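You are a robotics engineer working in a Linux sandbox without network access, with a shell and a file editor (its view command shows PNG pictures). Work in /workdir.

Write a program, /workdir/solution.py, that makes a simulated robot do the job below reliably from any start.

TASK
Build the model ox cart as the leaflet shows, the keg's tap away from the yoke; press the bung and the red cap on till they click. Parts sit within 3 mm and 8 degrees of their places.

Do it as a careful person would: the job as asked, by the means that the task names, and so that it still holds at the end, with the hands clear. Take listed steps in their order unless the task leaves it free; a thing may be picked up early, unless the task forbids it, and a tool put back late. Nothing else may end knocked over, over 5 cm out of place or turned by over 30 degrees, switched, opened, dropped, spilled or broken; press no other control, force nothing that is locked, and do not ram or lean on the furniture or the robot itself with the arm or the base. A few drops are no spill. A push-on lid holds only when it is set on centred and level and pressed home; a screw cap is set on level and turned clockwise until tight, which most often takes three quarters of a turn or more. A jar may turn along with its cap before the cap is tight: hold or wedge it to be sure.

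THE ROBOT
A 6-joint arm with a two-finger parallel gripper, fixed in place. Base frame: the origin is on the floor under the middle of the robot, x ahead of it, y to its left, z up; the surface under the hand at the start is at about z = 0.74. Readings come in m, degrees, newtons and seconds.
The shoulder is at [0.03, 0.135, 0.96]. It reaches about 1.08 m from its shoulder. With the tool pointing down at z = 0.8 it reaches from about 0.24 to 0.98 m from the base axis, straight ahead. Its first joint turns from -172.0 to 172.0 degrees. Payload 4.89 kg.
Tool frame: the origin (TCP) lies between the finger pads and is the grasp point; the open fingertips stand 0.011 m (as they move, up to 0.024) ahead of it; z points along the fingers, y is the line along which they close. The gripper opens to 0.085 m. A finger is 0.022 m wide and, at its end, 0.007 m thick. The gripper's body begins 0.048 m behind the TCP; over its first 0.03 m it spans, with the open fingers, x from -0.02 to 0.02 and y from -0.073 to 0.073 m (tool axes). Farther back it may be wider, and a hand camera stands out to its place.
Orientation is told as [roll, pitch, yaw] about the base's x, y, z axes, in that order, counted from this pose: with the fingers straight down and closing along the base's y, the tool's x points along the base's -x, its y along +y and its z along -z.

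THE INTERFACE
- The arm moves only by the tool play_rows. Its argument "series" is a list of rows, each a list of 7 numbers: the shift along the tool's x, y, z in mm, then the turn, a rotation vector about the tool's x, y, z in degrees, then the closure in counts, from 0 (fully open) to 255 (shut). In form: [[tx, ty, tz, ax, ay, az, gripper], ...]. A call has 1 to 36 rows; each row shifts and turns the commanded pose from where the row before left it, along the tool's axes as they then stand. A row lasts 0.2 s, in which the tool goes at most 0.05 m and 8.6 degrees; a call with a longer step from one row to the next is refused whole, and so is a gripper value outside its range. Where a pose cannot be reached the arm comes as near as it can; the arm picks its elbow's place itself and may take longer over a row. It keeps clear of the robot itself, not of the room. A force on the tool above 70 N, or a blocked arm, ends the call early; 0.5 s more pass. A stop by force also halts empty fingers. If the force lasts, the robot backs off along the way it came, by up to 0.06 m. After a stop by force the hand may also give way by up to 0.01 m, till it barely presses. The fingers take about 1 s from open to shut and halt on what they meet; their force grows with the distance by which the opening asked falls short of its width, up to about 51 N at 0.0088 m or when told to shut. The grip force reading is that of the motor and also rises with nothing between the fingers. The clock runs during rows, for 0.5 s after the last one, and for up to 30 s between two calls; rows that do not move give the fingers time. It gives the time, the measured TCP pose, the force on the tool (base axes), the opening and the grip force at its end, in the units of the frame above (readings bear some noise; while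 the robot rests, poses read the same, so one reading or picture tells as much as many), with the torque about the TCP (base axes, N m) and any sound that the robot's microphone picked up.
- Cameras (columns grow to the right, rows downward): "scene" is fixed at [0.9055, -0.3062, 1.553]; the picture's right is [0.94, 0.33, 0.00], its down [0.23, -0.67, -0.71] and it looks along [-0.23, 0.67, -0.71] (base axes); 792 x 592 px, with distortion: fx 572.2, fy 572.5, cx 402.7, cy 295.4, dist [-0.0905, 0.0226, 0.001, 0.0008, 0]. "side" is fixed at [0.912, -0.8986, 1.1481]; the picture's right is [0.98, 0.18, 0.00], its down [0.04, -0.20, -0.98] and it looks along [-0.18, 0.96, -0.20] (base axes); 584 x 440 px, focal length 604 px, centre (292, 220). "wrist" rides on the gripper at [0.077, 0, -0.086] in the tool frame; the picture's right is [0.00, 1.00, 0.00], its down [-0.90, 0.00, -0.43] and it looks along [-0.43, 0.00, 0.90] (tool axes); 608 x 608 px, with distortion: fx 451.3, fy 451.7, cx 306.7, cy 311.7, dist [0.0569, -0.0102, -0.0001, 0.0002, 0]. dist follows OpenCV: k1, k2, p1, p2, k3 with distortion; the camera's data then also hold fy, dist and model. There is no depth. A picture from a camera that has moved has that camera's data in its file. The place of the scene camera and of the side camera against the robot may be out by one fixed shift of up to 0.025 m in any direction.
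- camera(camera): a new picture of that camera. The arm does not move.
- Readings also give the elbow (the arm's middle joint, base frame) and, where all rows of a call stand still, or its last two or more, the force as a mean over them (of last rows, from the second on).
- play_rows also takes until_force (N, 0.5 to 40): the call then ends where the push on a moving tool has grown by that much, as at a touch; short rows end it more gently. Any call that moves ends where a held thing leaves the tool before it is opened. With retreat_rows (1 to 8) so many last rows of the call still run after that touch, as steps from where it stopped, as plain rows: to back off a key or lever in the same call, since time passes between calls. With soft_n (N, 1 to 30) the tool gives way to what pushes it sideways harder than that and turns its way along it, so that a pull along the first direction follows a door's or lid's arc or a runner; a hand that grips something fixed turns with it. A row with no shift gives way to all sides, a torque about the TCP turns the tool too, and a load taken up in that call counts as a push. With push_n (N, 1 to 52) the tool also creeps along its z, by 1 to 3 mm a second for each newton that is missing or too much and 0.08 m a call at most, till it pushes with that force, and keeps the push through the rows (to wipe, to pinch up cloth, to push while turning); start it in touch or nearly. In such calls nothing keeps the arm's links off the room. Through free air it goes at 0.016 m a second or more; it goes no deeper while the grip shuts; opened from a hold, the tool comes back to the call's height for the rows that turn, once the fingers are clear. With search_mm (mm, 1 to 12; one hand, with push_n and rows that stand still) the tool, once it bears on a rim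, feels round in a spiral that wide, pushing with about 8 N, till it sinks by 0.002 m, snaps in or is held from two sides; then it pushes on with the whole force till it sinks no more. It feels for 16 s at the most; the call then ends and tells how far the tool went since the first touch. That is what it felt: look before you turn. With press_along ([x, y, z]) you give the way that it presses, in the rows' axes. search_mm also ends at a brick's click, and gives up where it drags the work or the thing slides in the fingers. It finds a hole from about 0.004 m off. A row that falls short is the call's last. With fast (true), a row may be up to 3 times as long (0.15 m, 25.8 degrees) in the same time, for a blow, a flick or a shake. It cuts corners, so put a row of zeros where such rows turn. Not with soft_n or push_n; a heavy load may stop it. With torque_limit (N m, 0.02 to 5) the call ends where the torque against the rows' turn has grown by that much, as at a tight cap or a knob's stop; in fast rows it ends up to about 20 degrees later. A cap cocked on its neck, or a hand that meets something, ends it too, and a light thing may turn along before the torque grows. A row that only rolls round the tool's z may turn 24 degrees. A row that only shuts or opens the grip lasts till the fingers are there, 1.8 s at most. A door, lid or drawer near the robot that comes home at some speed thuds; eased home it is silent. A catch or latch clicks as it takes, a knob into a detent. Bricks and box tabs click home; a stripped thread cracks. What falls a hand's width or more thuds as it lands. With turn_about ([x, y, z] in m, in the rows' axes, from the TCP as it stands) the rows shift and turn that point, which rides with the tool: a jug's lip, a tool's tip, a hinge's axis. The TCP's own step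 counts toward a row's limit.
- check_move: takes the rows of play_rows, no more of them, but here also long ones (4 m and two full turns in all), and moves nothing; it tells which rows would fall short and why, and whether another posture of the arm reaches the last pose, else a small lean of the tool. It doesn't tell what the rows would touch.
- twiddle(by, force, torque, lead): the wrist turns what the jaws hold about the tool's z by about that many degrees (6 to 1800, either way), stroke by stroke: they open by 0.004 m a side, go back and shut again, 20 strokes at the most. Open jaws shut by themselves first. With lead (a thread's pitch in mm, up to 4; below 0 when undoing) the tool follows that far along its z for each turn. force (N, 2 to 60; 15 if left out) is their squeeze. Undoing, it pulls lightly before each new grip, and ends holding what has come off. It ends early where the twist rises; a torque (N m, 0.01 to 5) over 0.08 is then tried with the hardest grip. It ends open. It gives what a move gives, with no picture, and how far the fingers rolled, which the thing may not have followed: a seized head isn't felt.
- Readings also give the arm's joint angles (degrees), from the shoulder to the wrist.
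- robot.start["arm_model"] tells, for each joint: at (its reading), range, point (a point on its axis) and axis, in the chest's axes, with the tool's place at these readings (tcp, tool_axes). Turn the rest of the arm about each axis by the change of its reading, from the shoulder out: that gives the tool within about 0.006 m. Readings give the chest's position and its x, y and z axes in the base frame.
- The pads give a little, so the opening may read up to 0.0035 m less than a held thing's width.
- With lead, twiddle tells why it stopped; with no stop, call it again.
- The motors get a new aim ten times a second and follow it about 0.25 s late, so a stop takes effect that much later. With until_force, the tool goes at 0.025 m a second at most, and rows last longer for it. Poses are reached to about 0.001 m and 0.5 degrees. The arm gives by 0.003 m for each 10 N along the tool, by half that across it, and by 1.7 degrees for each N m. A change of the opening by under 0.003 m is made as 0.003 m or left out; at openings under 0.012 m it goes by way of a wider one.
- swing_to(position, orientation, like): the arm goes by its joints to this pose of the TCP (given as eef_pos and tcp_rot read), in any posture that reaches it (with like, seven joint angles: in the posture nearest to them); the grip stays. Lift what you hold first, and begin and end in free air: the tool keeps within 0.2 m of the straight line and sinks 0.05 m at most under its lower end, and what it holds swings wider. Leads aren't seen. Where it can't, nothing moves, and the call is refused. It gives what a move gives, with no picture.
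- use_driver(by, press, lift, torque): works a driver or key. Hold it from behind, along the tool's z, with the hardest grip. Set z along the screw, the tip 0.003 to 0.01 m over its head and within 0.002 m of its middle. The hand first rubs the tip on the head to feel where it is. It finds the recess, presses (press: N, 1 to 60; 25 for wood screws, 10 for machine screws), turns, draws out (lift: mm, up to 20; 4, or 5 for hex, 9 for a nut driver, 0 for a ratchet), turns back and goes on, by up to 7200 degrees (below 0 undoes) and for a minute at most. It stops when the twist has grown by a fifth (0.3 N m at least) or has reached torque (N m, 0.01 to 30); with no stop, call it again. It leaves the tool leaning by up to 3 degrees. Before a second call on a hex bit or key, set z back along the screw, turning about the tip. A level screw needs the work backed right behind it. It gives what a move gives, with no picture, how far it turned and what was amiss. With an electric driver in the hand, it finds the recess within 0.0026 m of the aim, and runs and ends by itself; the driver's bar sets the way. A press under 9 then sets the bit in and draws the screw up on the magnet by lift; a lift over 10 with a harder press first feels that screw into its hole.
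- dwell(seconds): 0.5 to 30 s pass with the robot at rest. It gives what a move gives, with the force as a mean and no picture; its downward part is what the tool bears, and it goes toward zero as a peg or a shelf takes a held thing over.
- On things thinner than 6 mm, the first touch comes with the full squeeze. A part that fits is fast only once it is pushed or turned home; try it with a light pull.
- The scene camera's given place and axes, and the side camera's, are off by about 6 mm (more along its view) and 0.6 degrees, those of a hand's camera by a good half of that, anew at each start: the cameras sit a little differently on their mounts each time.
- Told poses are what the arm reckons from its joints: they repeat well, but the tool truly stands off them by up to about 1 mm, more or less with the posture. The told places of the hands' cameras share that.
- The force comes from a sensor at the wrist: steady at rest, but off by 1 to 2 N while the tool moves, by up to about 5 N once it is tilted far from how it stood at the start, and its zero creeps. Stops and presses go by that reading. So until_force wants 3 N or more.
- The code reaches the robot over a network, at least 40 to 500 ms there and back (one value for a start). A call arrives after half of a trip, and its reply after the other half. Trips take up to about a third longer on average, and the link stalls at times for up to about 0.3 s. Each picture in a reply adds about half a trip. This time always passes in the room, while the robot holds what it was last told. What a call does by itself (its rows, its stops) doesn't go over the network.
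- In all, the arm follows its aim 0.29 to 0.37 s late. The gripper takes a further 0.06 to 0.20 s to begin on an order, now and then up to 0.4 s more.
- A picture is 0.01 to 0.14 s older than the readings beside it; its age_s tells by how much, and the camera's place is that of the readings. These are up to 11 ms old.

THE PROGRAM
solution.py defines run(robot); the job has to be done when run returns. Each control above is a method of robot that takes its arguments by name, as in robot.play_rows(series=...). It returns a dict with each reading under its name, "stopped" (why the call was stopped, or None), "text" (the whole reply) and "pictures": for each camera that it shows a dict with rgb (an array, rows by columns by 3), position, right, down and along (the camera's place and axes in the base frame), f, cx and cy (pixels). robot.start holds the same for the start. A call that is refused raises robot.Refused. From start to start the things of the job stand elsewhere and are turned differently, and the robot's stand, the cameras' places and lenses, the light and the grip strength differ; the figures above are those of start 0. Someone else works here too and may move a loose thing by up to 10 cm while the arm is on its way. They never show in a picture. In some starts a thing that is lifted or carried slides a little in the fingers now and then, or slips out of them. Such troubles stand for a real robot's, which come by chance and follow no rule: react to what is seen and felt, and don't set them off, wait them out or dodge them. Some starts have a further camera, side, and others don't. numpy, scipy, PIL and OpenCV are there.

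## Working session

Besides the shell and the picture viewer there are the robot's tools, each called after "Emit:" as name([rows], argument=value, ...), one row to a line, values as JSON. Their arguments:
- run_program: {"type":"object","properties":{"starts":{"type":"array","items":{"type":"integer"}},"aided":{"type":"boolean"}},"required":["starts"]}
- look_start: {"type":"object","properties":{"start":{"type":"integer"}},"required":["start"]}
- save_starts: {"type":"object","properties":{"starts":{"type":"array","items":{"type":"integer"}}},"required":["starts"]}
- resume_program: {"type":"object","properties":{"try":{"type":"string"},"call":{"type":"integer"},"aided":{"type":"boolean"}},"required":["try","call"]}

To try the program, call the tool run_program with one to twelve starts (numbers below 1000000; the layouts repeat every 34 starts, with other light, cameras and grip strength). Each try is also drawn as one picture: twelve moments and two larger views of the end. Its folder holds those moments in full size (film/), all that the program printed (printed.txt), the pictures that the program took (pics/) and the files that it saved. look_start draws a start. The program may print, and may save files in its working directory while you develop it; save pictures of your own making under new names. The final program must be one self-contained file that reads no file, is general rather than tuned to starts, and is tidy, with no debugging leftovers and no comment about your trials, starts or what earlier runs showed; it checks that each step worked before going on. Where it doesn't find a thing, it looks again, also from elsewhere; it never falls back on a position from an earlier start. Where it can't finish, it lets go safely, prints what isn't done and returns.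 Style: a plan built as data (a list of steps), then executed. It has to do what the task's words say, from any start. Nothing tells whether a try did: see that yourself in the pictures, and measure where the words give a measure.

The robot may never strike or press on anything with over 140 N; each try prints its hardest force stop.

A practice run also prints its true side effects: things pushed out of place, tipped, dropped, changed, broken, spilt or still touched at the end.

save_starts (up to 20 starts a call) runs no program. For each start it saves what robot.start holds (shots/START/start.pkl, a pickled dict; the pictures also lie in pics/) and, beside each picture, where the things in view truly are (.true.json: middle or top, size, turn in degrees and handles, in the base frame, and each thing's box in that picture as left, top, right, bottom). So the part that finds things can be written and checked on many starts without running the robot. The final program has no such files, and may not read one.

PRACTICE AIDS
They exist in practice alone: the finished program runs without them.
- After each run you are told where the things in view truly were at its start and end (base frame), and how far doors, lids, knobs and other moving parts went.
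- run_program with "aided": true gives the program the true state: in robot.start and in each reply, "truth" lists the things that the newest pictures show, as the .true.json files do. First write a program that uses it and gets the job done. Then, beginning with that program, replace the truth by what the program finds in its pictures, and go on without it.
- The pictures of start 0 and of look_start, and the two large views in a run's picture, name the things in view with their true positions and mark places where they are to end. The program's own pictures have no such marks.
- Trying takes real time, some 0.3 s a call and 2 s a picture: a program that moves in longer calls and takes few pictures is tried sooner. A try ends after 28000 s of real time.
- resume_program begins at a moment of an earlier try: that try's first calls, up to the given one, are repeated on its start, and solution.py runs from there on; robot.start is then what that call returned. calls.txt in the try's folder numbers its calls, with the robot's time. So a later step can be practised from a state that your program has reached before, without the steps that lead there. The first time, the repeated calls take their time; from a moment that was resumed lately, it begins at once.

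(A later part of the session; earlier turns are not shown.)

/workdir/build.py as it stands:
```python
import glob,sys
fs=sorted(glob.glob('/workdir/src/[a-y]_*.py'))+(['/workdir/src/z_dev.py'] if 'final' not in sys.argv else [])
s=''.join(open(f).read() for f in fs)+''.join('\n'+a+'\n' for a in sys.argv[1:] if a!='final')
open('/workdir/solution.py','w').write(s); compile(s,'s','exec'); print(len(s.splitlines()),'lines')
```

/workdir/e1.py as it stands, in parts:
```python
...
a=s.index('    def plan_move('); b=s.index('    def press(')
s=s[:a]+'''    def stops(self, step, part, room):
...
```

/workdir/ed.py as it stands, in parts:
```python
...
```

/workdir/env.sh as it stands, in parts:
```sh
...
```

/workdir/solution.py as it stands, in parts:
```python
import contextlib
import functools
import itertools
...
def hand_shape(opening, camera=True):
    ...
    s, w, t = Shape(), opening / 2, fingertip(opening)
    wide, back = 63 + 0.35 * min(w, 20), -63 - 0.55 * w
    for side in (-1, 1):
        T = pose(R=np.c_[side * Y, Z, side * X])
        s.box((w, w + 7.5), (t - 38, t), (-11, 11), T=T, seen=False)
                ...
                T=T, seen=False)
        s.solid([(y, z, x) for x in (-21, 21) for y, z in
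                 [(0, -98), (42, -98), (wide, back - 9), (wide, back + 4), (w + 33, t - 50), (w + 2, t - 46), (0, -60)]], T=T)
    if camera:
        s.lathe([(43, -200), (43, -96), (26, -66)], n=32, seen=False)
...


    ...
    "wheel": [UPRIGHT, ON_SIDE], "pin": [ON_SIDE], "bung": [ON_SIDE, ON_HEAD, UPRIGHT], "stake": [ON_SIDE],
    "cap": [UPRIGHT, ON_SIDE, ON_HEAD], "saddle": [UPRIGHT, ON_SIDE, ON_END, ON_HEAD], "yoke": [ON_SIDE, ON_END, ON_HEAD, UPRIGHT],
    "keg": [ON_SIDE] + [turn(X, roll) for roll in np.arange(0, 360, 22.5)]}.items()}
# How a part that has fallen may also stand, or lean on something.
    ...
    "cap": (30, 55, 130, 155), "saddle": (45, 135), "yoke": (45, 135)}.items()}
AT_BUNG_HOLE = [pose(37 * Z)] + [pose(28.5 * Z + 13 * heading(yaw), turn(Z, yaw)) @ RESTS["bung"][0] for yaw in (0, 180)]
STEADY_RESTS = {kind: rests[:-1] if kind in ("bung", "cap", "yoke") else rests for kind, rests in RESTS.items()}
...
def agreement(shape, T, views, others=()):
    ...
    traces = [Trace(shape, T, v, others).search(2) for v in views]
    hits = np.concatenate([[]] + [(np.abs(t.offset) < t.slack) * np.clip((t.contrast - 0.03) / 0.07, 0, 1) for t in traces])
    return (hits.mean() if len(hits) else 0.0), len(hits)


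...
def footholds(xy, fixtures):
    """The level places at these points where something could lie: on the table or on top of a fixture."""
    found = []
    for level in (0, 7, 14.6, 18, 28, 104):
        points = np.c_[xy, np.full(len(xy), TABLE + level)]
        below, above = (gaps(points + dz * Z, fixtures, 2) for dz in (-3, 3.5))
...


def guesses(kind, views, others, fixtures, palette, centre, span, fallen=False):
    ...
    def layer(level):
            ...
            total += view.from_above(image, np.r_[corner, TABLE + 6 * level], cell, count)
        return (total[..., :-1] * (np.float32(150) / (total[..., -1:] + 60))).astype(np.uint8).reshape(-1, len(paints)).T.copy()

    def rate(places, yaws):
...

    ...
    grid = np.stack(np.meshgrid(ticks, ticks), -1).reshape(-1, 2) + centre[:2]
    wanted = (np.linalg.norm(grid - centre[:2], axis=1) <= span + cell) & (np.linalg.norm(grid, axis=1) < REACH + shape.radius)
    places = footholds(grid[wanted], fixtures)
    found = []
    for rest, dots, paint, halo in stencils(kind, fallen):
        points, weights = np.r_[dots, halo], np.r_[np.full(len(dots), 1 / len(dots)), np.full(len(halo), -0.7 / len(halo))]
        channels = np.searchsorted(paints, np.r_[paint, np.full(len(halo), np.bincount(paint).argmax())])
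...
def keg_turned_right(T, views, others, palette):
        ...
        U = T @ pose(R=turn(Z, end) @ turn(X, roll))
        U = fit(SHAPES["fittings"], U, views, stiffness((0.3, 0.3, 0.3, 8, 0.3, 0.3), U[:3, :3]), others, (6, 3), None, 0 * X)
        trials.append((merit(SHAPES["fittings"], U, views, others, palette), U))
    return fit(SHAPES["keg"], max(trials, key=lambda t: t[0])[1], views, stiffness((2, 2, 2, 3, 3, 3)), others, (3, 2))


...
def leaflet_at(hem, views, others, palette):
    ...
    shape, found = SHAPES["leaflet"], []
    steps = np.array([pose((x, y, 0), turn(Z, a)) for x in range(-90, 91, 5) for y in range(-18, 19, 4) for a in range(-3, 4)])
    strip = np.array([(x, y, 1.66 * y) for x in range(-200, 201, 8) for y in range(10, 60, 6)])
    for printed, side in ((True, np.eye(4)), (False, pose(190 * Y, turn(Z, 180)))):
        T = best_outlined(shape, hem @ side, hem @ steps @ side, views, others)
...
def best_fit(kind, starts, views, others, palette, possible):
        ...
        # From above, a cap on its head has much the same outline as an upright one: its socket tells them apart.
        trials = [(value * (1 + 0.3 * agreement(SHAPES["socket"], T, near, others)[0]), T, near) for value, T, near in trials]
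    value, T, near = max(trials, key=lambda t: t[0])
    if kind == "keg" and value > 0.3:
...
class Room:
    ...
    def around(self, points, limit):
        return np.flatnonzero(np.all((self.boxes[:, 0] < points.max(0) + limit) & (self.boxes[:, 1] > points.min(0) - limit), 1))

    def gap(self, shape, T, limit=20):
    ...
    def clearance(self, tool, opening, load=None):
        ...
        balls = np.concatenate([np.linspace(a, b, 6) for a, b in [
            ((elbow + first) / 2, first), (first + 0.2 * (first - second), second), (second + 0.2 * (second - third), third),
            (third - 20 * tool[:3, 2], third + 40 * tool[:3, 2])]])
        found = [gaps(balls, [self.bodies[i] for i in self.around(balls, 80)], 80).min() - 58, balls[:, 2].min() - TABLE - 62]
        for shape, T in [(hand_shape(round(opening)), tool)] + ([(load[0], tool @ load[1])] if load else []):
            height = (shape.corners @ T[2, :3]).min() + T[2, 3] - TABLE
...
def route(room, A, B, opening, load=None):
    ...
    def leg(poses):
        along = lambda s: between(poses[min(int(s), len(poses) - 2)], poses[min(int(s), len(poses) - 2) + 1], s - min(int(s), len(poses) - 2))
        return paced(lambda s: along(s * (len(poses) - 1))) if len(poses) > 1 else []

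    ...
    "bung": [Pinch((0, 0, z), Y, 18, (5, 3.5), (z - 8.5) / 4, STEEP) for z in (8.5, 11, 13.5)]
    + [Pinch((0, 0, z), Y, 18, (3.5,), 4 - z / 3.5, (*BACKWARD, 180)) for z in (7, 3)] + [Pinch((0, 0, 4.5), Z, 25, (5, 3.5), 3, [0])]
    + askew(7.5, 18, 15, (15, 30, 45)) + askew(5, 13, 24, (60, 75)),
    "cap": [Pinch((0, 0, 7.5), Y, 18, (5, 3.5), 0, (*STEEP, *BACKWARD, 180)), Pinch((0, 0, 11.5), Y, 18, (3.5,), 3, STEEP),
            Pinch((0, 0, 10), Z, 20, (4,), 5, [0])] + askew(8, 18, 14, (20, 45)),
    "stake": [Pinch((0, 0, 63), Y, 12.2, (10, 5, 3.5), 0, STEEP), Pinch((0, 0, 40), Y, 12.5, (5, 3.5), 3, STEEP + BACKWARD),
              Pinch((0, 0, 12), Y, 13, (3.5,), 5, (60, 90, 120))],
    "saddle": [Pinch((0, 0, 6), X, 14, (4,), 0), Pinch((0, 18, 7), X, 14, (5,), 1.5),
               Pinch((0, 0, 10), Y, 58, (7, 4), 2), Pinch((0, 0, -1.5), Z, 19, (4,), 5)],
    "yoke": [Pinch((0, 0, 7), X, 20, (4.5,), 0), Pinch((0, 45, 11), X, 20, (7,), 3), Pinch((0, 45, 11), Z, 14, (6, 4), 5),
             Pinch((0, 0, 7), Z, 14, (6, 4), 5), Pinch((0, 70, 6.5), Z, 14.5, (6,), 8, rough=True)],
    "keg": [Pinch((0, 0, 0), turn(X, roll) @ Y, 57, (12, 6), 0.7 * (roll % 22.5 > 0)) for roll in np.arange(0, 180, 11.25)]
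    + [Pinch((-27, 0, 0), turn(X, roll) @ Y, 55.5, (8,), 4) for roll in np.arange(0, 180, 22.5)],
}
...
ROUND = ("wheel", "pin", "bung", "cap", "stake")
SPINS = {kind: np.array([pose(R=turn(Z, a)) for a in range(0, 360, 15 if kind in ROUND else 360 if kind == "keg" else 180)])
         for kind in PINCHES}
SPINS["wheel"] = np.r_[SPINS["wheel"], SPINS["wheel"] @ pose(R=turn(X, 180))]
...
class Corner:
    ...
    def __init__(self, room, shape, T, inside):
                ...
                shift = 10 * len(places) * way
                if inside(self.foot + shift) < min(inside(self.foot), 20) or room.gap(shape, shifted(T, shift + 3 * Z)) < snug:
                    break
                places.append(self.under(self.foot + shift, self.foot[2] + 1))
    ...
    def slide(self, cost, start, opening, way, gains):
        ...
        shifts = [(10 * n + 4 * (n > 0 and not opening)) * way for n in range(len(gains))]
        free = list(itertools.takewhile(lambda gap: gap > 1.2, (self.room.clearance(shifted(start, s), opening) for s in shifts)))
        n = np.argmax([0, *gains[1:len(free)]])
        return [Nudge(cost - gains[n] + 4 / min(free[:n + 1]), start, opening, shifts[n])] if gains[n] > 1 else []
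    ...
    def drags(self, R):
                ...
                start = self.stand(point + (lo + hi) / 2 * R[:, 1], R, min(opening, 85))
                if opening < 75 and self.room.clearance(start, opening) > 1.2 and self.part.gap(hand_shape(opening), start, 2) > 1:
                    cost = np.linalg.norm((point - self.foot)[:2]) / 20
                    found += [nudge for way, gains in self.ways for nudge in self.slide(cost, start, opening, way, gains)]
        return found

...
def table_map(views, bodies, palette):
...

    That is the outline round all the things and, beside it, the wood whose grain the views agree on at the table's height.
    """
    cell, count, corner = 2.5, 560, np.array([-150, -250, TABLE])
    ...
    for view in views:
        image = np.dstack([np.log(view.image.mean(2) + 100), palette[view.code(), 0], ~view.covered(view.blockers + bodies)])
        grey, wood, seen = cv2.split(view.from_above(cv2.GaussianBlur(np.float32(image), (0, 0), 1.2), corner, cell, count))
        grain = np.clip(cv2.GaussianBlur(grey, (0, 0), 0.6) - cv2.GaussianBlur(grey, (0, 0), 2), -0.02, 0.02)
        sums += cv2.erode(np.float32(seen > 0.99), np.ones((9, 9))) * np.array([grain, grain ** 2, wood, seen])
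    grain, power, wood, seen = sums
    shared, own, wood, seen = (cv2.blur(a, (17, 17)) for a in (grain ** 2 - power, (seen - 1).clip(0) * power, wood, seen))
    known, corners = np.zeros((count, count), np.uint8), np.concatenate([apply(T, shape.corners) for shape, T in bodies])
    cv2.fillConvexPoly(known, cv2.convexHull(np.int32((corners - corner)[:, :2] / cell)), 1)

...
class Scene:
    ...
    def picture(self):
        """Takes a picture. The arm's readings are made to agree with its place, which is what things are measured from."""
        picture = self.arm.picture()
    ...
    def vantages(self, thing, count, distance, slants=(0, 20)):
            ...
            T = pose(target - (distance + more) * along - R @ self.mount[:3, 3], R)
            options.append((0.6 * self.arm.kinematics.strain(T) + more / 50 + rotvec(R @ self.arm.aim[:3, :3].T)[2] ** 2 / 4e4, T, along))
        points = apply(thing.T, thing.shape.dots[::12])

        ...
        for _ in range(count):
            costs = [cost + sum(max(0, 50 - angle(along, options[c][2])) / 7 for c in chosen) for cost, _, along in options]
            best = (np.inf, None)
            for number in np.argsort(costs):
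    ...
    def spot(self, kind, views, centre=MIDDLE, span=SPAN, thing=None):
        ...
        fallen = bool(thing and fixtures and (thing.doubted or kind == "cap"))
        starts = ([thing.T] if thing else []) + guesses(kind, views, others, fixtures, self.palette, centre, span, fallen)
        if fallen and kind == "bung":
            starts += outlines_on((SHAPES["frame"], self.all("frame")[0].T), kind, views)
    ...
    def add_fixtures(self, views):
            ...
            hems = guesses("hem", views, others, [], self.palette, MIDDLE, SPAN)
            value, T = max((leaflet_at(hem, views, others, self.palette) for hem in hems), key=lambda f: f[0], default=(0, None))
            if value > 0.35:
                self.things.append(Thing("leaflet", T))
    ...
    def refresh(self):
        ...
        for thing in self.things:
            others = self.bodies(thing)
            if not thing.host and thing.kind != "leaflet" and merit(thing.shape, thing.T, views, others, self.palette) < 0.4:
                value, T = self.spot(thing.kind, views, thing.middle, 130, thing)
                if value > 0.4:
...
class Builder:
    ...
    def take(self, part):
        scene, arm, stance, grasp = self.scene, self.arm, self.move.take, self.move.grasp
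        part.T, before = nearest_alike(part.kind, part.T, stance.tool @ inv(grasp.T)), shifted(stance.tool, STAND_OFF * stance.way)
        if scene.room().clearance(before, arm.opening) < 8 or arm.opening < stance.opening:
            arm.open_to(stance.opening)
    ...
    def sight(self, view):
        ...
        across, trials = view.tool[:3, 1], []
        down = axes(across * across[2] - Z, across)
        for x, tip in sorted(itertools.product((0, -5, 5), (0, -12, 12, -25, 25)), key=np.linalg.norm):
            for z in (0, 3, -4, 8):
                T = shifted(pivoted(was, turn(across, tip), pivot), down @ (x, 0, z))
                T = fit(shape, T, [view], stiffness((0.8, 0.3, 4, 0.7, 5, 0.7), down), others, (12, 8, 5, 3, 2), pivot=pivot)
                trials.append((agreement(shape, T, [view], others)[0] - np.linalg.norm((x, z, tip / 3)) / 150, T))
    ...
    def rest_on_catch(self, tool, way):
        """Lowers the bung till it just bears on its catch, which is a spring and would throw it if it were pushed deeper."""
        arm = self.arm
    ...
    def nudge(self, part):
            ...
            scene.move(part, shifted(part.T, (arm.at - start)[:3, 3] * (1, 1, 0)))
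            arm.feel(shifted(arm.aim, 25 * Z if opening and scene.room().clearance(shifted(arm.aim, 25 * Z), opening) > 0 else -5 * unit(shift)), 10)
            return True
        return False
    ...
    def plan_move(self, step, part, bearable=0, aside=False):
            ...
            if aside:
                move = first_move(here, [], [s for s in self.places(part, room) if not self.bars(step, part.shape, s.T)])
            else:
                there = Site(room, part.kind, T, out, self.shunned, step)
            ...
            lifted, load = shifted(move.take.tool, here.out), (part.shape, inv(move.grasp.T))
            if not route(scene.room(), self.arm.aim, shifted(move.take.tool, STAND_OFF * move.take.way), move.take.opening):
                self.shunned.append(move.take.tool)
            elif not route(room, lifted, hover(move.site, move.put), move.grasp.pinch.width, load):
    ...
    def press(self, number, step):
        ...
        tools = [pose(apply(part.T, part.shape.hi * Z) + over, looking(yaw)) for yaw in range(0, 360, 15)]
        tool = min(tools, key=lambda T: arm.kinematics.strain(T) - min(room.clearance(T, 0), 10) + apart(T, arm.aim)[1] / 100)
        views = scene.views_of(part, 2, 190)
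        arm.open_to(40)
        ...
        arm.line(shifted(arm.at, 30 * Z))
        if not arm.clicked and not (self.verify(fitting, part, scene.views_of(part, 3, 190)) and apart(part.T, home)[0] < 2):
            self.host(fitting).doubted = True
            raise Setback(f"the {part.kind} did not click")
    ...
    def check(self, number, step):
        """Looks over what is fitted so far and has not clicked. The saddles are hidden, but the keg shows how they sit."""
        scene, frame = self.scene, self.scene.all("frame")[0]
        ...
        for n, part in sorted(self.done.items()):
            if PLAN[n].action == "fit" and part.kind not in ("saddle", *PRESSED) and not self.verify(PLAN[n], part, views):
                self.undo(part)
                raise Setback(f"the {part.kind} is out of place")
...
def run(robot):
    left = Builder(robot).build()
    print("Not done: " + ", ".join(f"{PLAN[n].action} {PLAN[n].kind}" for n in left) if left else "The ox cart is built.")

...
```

```bash
cd /workdir && . ./env.sh && cat > tidy1.py <<'E'
from ed import sub
sub('a','import contextlib\n','''"""Builds the model ox cart.

The hand camera sweeps the table, and models of the cart's frame, the racks and the parts are fitted to the colours and
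edges in its pictures. PLAN lists the steps of the job. For each part a grasp and a free way are worked out, the part is
lined up by eye, put in by feel and looked at again; a step that fails is tried anew from what is then seen.
"""

import contextlib
''')
sub('c','''        s.solid([(y, z, x) for x in (-21, 21) for y, z in
                 [(0, -98), (42, -98), (wide, back - 9), (wide, back + 4), (w + 33, t - 50), (w + 2, t - 46), (0, -60)]], T=T)
''','''        s.solid([(y, z, x) for x in (-21, 21) for y, z in linkage], T=T)
''')
sub('c','''    wide, back = 63 + 0.35 * min(w, 20), -63 - 0.55 * w
''','''    wide, back = 63 + 0.35 * min(w, 20), -63 - 0.55 * w
    linkage = [(0, -98), (42, -98), (wide, back - 9), (wide, back + 4), (w + 33, t - 50), (w + 2, t - 46), (0, -60)]
''')
sub('c','''[UPRIGHT, ON_SIDE, ON_END, ON_HEAD], "yoke": [ON_SIDE''','''[UPRIGHT, ON_SIDE, ON_END, ON_HEAD],
    "yoke": [ON_SIDE''')
sub('c','''AT_BUNG_HOLE = [pose(37 * Z)] + [pose(28.5 * Z + 13 * heading(yaw), turn(Z, yaw)) @ RESTS["bung"][0] for yaw in (0, 180)]''',
'''AT_BUNG_HOLE = [pose(37 * Z),
                *[pose(28.5 * Z + 13 * heading(yaw), turn(Z, yaw)) @ RESTS["bung"][0] for yaw in (0, 180)]]''')
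sub('d','''    hits = np.concatenate([[]] + [(np.abs(t.offset) < t.slack) * np.clip((t.contrast - 0.03) / 0.07, 0, 1) for t in traces])
''','''    hits = [(np.abs(t.offset) < t.slack) * np.clip((t.contrast - 0.03) / 0.07, 0, 1) for t in traces]
    hits = np.concatenate([[], *hits])
''')
sub('e','''        return (total[..., :-1] * (np.float32(150) / (total[..., -1:] + 60))).astype(np.uint8).reshape(-1, len(paints)).T.copy()
''','''        mean = total[..., :-1] * (np.float32(150) / (total[..., -1:] + 60))
        return mean.astype(np.uint8).reshape(-1, len(paints)).T.copy()
''')
sub('e','''    wanted = (np.linalg.norm(grid - centre[:2], axis=1) <= span + cell) & (np.linalg.norm(grid, axis=1) < REACH + shape.radius)
    places = footholds(grid[wanted], fixtures)
''','''    grid = grid[np.linalg.norm(grid - centre[:2], axis=1) <= span + cell]
    places = footholds(grid[np.linalg.norm(grid, axis=1) < REACH + shape.radius], fixtures)
''')
sub('e','''        points, weights = np.r_[dots, halo], np.r_[np.full''','''        points = np.r_[dots, halo]
        weights = np.r_[np.full''')
sub('e','''        U = fit(SHAPES["fittings"], U, views, stiffness((0.3, 0.3, 0.3, 8, 0.3, 0.3), U[:3, :3]), others, (6, 3), None, 0 * X)
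''','''        stiff = stiffness((0.3, 0.3, 0.3, 8, 0.3, 0.3), U[:3, :3])
        U = fit(SHAPES["fittings"], U, views, stiff, others, (6, 3), None, 0 * X)
''')
sub('e','''    steps = np.array([pose((x, y, 0), turn(Z, a)) for x in range(-90, 91, 5) for y in range(-18, 19, 4) for a in range(-3, 4)])
''','''    steps = np.array([pose((x, y, 0), turn(Z, a))
                      for x in range(-90, 91, 5) for y in range(-18, 19, 4) for a in range(-3, 4)])
''')
sub('e','''[0]), T, near) for value, T, near in trials]''','''[0]), T, near)
                  for value, T, near in trials]''')
sub('f','''        return np.flatnonzero(np.all((self.boxes[:, 0] < points.max(0) + limit) & (self.boxes[:, 1] > points.min(0) - limit), 1))
''','''        lo, hi = points.min(0) - limit, points.max(0) + limit
        return np.flatnonzero(np.all((self.boxes[:, 0] < hi) & (self.boxes[:, 1] > lo), 1))
''')
sub('f','''(first + 0.2 * (first - second), second), (second + 0.2 * (second - third), third),
            (third - 20''','''(first + 0.2 * (first - second), second),
            (second + 0.2 * (second - third), third), (third - 20''')
sub('f','''80).min() - 58, balls[:, 2]''','''80).min() - 58,
                 balls[:, 2]''')
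sub('f','''        along = lambda s: between(poses[min(int(s), len(poses) - 2)], poses[min(int(s), len(poses) - 2) + 1], s - min(int(s), len(poses) - 2))
        return''','''        def along(s):
            i = min(int(s), len(poses) - 2)
            return between(poses[i], poses[i + 1], s - i)

        return''')
sub('g','''for z in (7, 3)] + [Pinch((0, 0, 4.5)''','''for z in (7, 3)]
    + [Pinch((0, 0, 4.5)''')
sub('g','''(*STEEP, *BACKWARD, 180)), Pinch((0, 0, 11.5), Y, 18, (3.5,), 3, STEEP),
            Pinch((0, 0, 10), Z, 20, (4,), 5, [0])] + askew''','''(*STEEP, *BACKWARD, 180)),
            Pinch((0, 0, 11.5), Y, 18, (3.5,), 3, STEEP), Pinch((0, 0, 10), Z, 20, (4,), 5, [0])]
    + askew''')
sub('g','''0, STEEP), Pinch((0, 0, 40), Y, 12.5, (5, 3.5), 3, STEEP + BACKWARD),
''','''0, STEEP),
              Pinch((0, 0, 40), Y, 12.5, (5, 3.5), 3, STEEP + BACKWARD),
''')
sub('g','''(7,), 3), Pinch((0, 45, 11), Z, 14, (6, 4), 5),
             Pinch((0, 0, 7), Z, 14, (6, 4), 5), Pinch((0, 70''','''(7,), 3),
             Pinch((0, 45, 11), Z, 14, (6, 4), 5), Pinch((0, 0, 7), Z, 14, (6, 4), 5),
             Pinch((0, 70''')
sub('g','''0.7 * (roll % 22.5 > 0)) for roll''','''0.7 * (roll % 22.5 > 0))
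            for roll''')
sub('g','''SPINS = {kind: np.array([pose(R=turn(Z, a)) for a in range(0, 360, 15 if kind in ROUND else 360 if kind == "keg" else 180)])
         for kind in PINCHES}''','''SPINS = {kind: np.array([pose(R=turn(Z, a)) for a in range(0, 360, step)])
         for kind, step in {**dict.fromkeys(ROUND, 15), "saddle": 180, "yoke": 180, "keg": 360}.items()}''')
sub('g','''                if inside(self.foot + shift) < min(inside(self.foot), 20) or room.gap(shape, shifted(T, shift + 3 * Z)) < snug:
''','''                near_edge = inside(self.foot + shift) < min(inside(self.foot), 20)
                if near_edge or room.gap(shape, shifted(T, shift + 3 * Z)) < snug:
''')
sub('g','''        free = list(itertools.takewhile(lambda gap: gap > 1.2, (self.room.clearance(shifted(start, s), opening) for s in shifts)))
''','''        clearances = (self.room.clearance(shifted(start, s), opening) for s in shifts)
        free = list(itertools.takewhile(lambda gap: gap > 1.2, clearances))
''')
sub('g','''        found = []
        for point in [self.foot, *self.points[np.argmax(self.points[:, :2] @ circle(1, 6).T, 0)] * 0.6 + 0.4 * self.foot]:
''','''        found, outermost = [], self.points[np.argmax(self.points[:, :2] @ circle(1, 6).T, 0)]
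        for point in [self.foot, *outermost * 0.6 + 0.4 * self.foot]:
''')
sub('g','''                if opening < 75 and self.room.clearance(start, opening) > 1.2 and self.part.gap(hand_shape(opening), start, 2) > 1:
''','''                fits = opening < 75 and self.room.clearance(start, opening) > 1.2
                if fits and self.part.gap(hand_shape(opening), start, 2) > 1:
''')
sub('g','''                    found += [nudge for way, gains in self.ways for nudge in self.slide(cost, start, opening, way, gains)]
''','''                    for way, gains in self.ways:
                        found += self.slide(cost, start, opening, way, gains)
''')
sub('h','''    That is the outline round all the things and, beside it, the wood whose grain the views agree on at the table's height.
''','''    That is the outline round all the things and, beside it, the wood on whose grain the views agree at table height.
''')
sub('h','''        image = np.dstack([np.log(view.image.mean(2) + 100), palette[view.code(), 0], ~view.covered(view.blockers + bodies)])
        grey, wood, seen = cv2.split(view.from_above(cv2.GaussianBlur(np.float32(image), (0, 0), 1.2), corner, cell, count))
''','''        bare = ~view.covered(view.blockers + bodies)
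        image = np.float32(np.dstack([np.log(view.image.mean(2) + 100), palette[view.code(), 0], bare]))
        grey, wood, seen = cv2.split(view.from_above(cv2.GaussianBlur(image, (0, 0), 1.2), corner, cell, count))
''')
sub('h','''    shared, own, wood, seen = (cv2.blur(a, (17, 17)) for a in (grain ** 2 - power, (seen - 1).clip(0) * power, wood, seen))
    known, corners = np.zeros((count, count), np.uint8), np.concatenate([apply(T, shape.corners) for shape, T in bodies])
''','''    shared, own = grain ** 2 - power, (seen - 1).clip(0) * power
    shared, own, wood, seen = (cv2.blur(a, (17, 17)) for a in (shared, own, wood, seen))
    known = np.zeros((count, count), np.uint8)
    corners = np.concatenate([apply(T, shape.corners) for shape, T in bodies])
''')
sub('h','''"""Takes a picture. The arm's readings are made to agree with its place, which is what things are measured from."""''',
'''"""Takes a picture. The arm's readings are made to agree with its place, from which things are measured."""''')
sub('h','''            options.append((0.6 * self.arm.kinematics.strain(T) + more / 50 + rotvec(R @ self.arm.aim[:3, :3].T)[2] ** 2 / 4e4, T, along))
''','''            roll = rotvec(R @ self.arm.aim[:3, :3].T)[2]
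            options.append((0.6 * self.arm.kinematics.strain(T) + more / 50 + roll ** 2 / 4e4, T, along))
''')
sub('h','''/ 7 for c in chosen) for cost, _, along in options]''','''/ 7 for c in chosen)
                     for cost, _, along in options]''')
sub('h','''        starts = ([thing.T] if thing else []) + guesses(kind, views, others, fixtures, self.palette, centre, span, fallen)
''','''        starts = [thing.T] if thing else []
        starts += guesses(kind, views, others, fixtures, self.palette, centre, span, fallen)
''')
sub('h','''            value, T = max((leaflet_at(hem, views, others, self.palette) for hem in hems), key=lambda f: f[0], default=(0, None))
''','''            found = [leaflet_at(hem, views, others, self.palette) for hem in hems]
            value, T = max(found, key=lambda f: f[0], default=(0, None))
''')
sub('h','''            others = self.bodies(thing)
            if not thing.host and thing.kind != "leaflet" and merit(thing.shape, thing.T, views, others, self.palette) < 0.4:
''','''            loose = not thing.host and thing.kind != "leaflet"
            if loose and merit(thing.shape, thing.T, views, self.bodies(thing), self.palette) < 0.4:
''')
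sub('i','''        part.T, before = nearest_alike(part.kind, part.T, stance.tool @ inv(grasp.T)), shifted(stance.tool, STAND_OFF * stance.way)
''','''        part.T = nearest_alike(part.kind, part.T, stance.tool @ inv(grasp.T))
        before = shifted(stance.tool, STAND_OFF * stance.way)
''')
sub('i','''        down = axes(across * across[2] - Z, across)
''','''        down = axes(across * across[2] - Z, across)
        sliding = stiffness((0.8, 0.3, 4, 0.7, 5, 0.7), down)
''')
sub('i','''[view], stiffness((0.8, 0.3, 4, 0.7, 5, 0.7), down), others''','''[view], sliding, others''')
sub('i','''"""Lowers the bung till it just bears on its catch, which is a spring and would throw it if it were pushed deeper."""''',
'''"""Lowers the bung till it just bears on its catch: a spring, which would throw it if it were pushed deeper."""''')
sub('i','''            arm.feel(shifted(arm.aim, 25 * Z if opening and scene.room().clearance(shifted(arm.aim, 25 * Z), opening) > 0 else -5 * unit(shift)), 10)
''','''            free_above = opening and scene.room().clearance(shifted(arm.aim, 25 * Z), opening) > 0
            arm.feel(shifted(arm.aim, 25 * Z if free_above else -5 * unit(shift)), 10)
''')
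sub('i','''                move = first_move(here, [], [s for s in self.places(part, room) if not self.bars(step, part.shape, s.T)])
''','''                ends = [site for site in self.places(part, room) if not self.bars(step, part.shape, site.T)]
                move = first_move(here, [], ends)
''')
sub('i','''            if not route(scene.room(), self.arm.aim, shifted(move.take.tool, STAND_OFF * move.take.way), move.take.opening):
''','''            before = shifted(move.take.tool, STAND_OFF * move.take.way)
            if not route(scene.room(), self.arm.aim, before, move.take.opening):
''')
sub('i','''- min(room.clearance(T, 0), 10) + apart(T, arm.aim)[1] / 100)''','''- min(room.clearance(T, 0), 10)
                   + apart(T, arm.aim)[1] / 100)''')
sub('i','''        if not arm.clicked and not (self.verify(fitting, part, scene.views_of(part, 3, 190)) and apart(part.T, home)[0] < 2):
''','''        pressed = arm.clicked or self.verify(fitting, part, scene.views_of(part, 3, 190)) and apart(part.T, home)[0] < 2
        if not pressed:
''')
sub('i','''"""Looks over what is fitted so far and has not clicked. The saddles are hidden, but the keg shows how they sit."""''',
'''"""Looks over the fitted parts that don't click. The saddles are hidden, but the keg shows how they sit."""''')
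sub('i','''            if PLAN[n].action == "fit" and part.kind not in ("saddle", *PRESSED) and not self.verify(PLAN[n], part, views):
''','''            in_view = PLAN[n].action == "fit" and part.kind not in ("saddle", *PRESSED)
            if in_view and not self.verify(PLAN[n], part, views):
''')
sub('i','''    left = Builder(robot).build()
    print("Not done: " + ", ".join(f"{PLAN[n].action} {PLAN[n].kind}" for n in left) if left else "The ox cart is built.")''',
'''    left = [f"{PLAN[n].action} {PLAN[n].kind}" for n in Builder(robot).build()]
    print("Not done: " + ", ".join(left) if left else "The ox cart is built.")''')
E
python tidy1.py && awk 'length>120{print substr(FILENAME,5,1) FNR": "length}' src/[a-y]_*.py; python build.py final && cat > lint.py <<'E'
import ast,builtins,symtable,collections
src=open('solution.py').read(); t=ast.parse(src)
top=symtable.symtable(src,'s','exec'); G={s.get_name() for s in top.get_symbols() if s.is_assigned() or s.is_imported() or s.is_namespace()}
def walk(tb):
    for s in tb.get_symbols():
        if s.is_global() and s.is_referenced() and s.get_name() not in G and not hasattr(builtins,s.get_name()): print('undefined',tb.get_name(),s.get_name())
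    for c in tb.get_children(): walk(c)
walk(top)
uses=collections.Counter([n.id for n in ast.walk(t) if isinstance(n,ast.Name) and isinstance(n.ctx,ast.Load)]+[n.attr for n in ast.walk(t) if isinstance(n,ast.Attribute) and isinstance(n.ctx,ast.Load)])
print('unused globals',[g for g in G if not uses[g]])
print('unused defs',[n.name for n in ast.walk(t) if isinstance(n,ast.FunctionDef) and not uses[n.name] and not n.name.startswith('__')])
print('unused attrs',{n.attr for n in ast.walk(t) if isinstance(n,ast.Attribute) and isinstance(n.ctx,ast.Store) and not uses[n.attr]})
for f in ast.walk(t):
    if isinstance(f,ast.FunctionDef):
        st={n.id for n in ast.walk(f) if isinstance(n,ast.Name) and isinstance(n.ctx,ast.Store)}|{a.arg for a in f.args.args}; ld={n.id for n in ast.walk(f) if isinstance(n,ast.Name) and isinstance(n.ctx,ast.Load)}
        if st-ld-{'_','self'}: print('unused local',f.name,st-ld-{'_','self'})
E
python lint.py; python -c "import solution"
```

```text
2359 lines
unused globals ['run', 'bearing']
unused defs ['bearing', 'run', 'draw', 'press', 'check']
unused attrs set()
unused local survey {'number', 'step'}
unused local fit {'number'}
unused local draw {'number'}
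unused local press {'step'}
unused local check {'number', 'step'}
```

```bash
cd /workdir && . ./env.sh && python - <<'E'
from ed import sub
sub('a','''def bearing(v):
    return np.degrees(np.arctan2(v[1], v[0]))


''','')
sub('z','''import pickle, time, traceback, os
''','''import pickle, time, traceback, os
def bearing(v): return np.degrees(np.arctan2(v[1], v[0]))
''')
sub('i','''            self.set_down(self.move.origin, self.move.take)
        except Setback:''','''            self.set_down(self.move.origin, self.move.take)
        except MISHAPS:''')
E
python build.py final && python lint.py | head -2; ls runs/034_start45; cat runs/034_start45/printed.txt; grep -n -i "start\b\|trial\b\|debug\|earlier\|run " solution.py | grep "#\|\"\"\"" ; grep -n "open(\|pickle\|truth" solution.py; cp -r src src_v10
```

```text
2355 lines
unused globals ['run']
unused defs ['run', 'draw', 'press', 'check']
calls.txt
ev.pkl
film
film.png
log.txt
mine
pal.pkl
pics
printed.txt
solution.py
fit saddle: the frame is not where it was
The ox cart is built.
1077:    """Poses along a path over 0..1, one for each row, that start and stop gently."""
1400:# From start the tool goes by shift, with the part in a rough pinch or, if the opening is 0, ahead of the shut fingers.
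1442:        """The best nudge, if any, from a start along one of the ways."""
```

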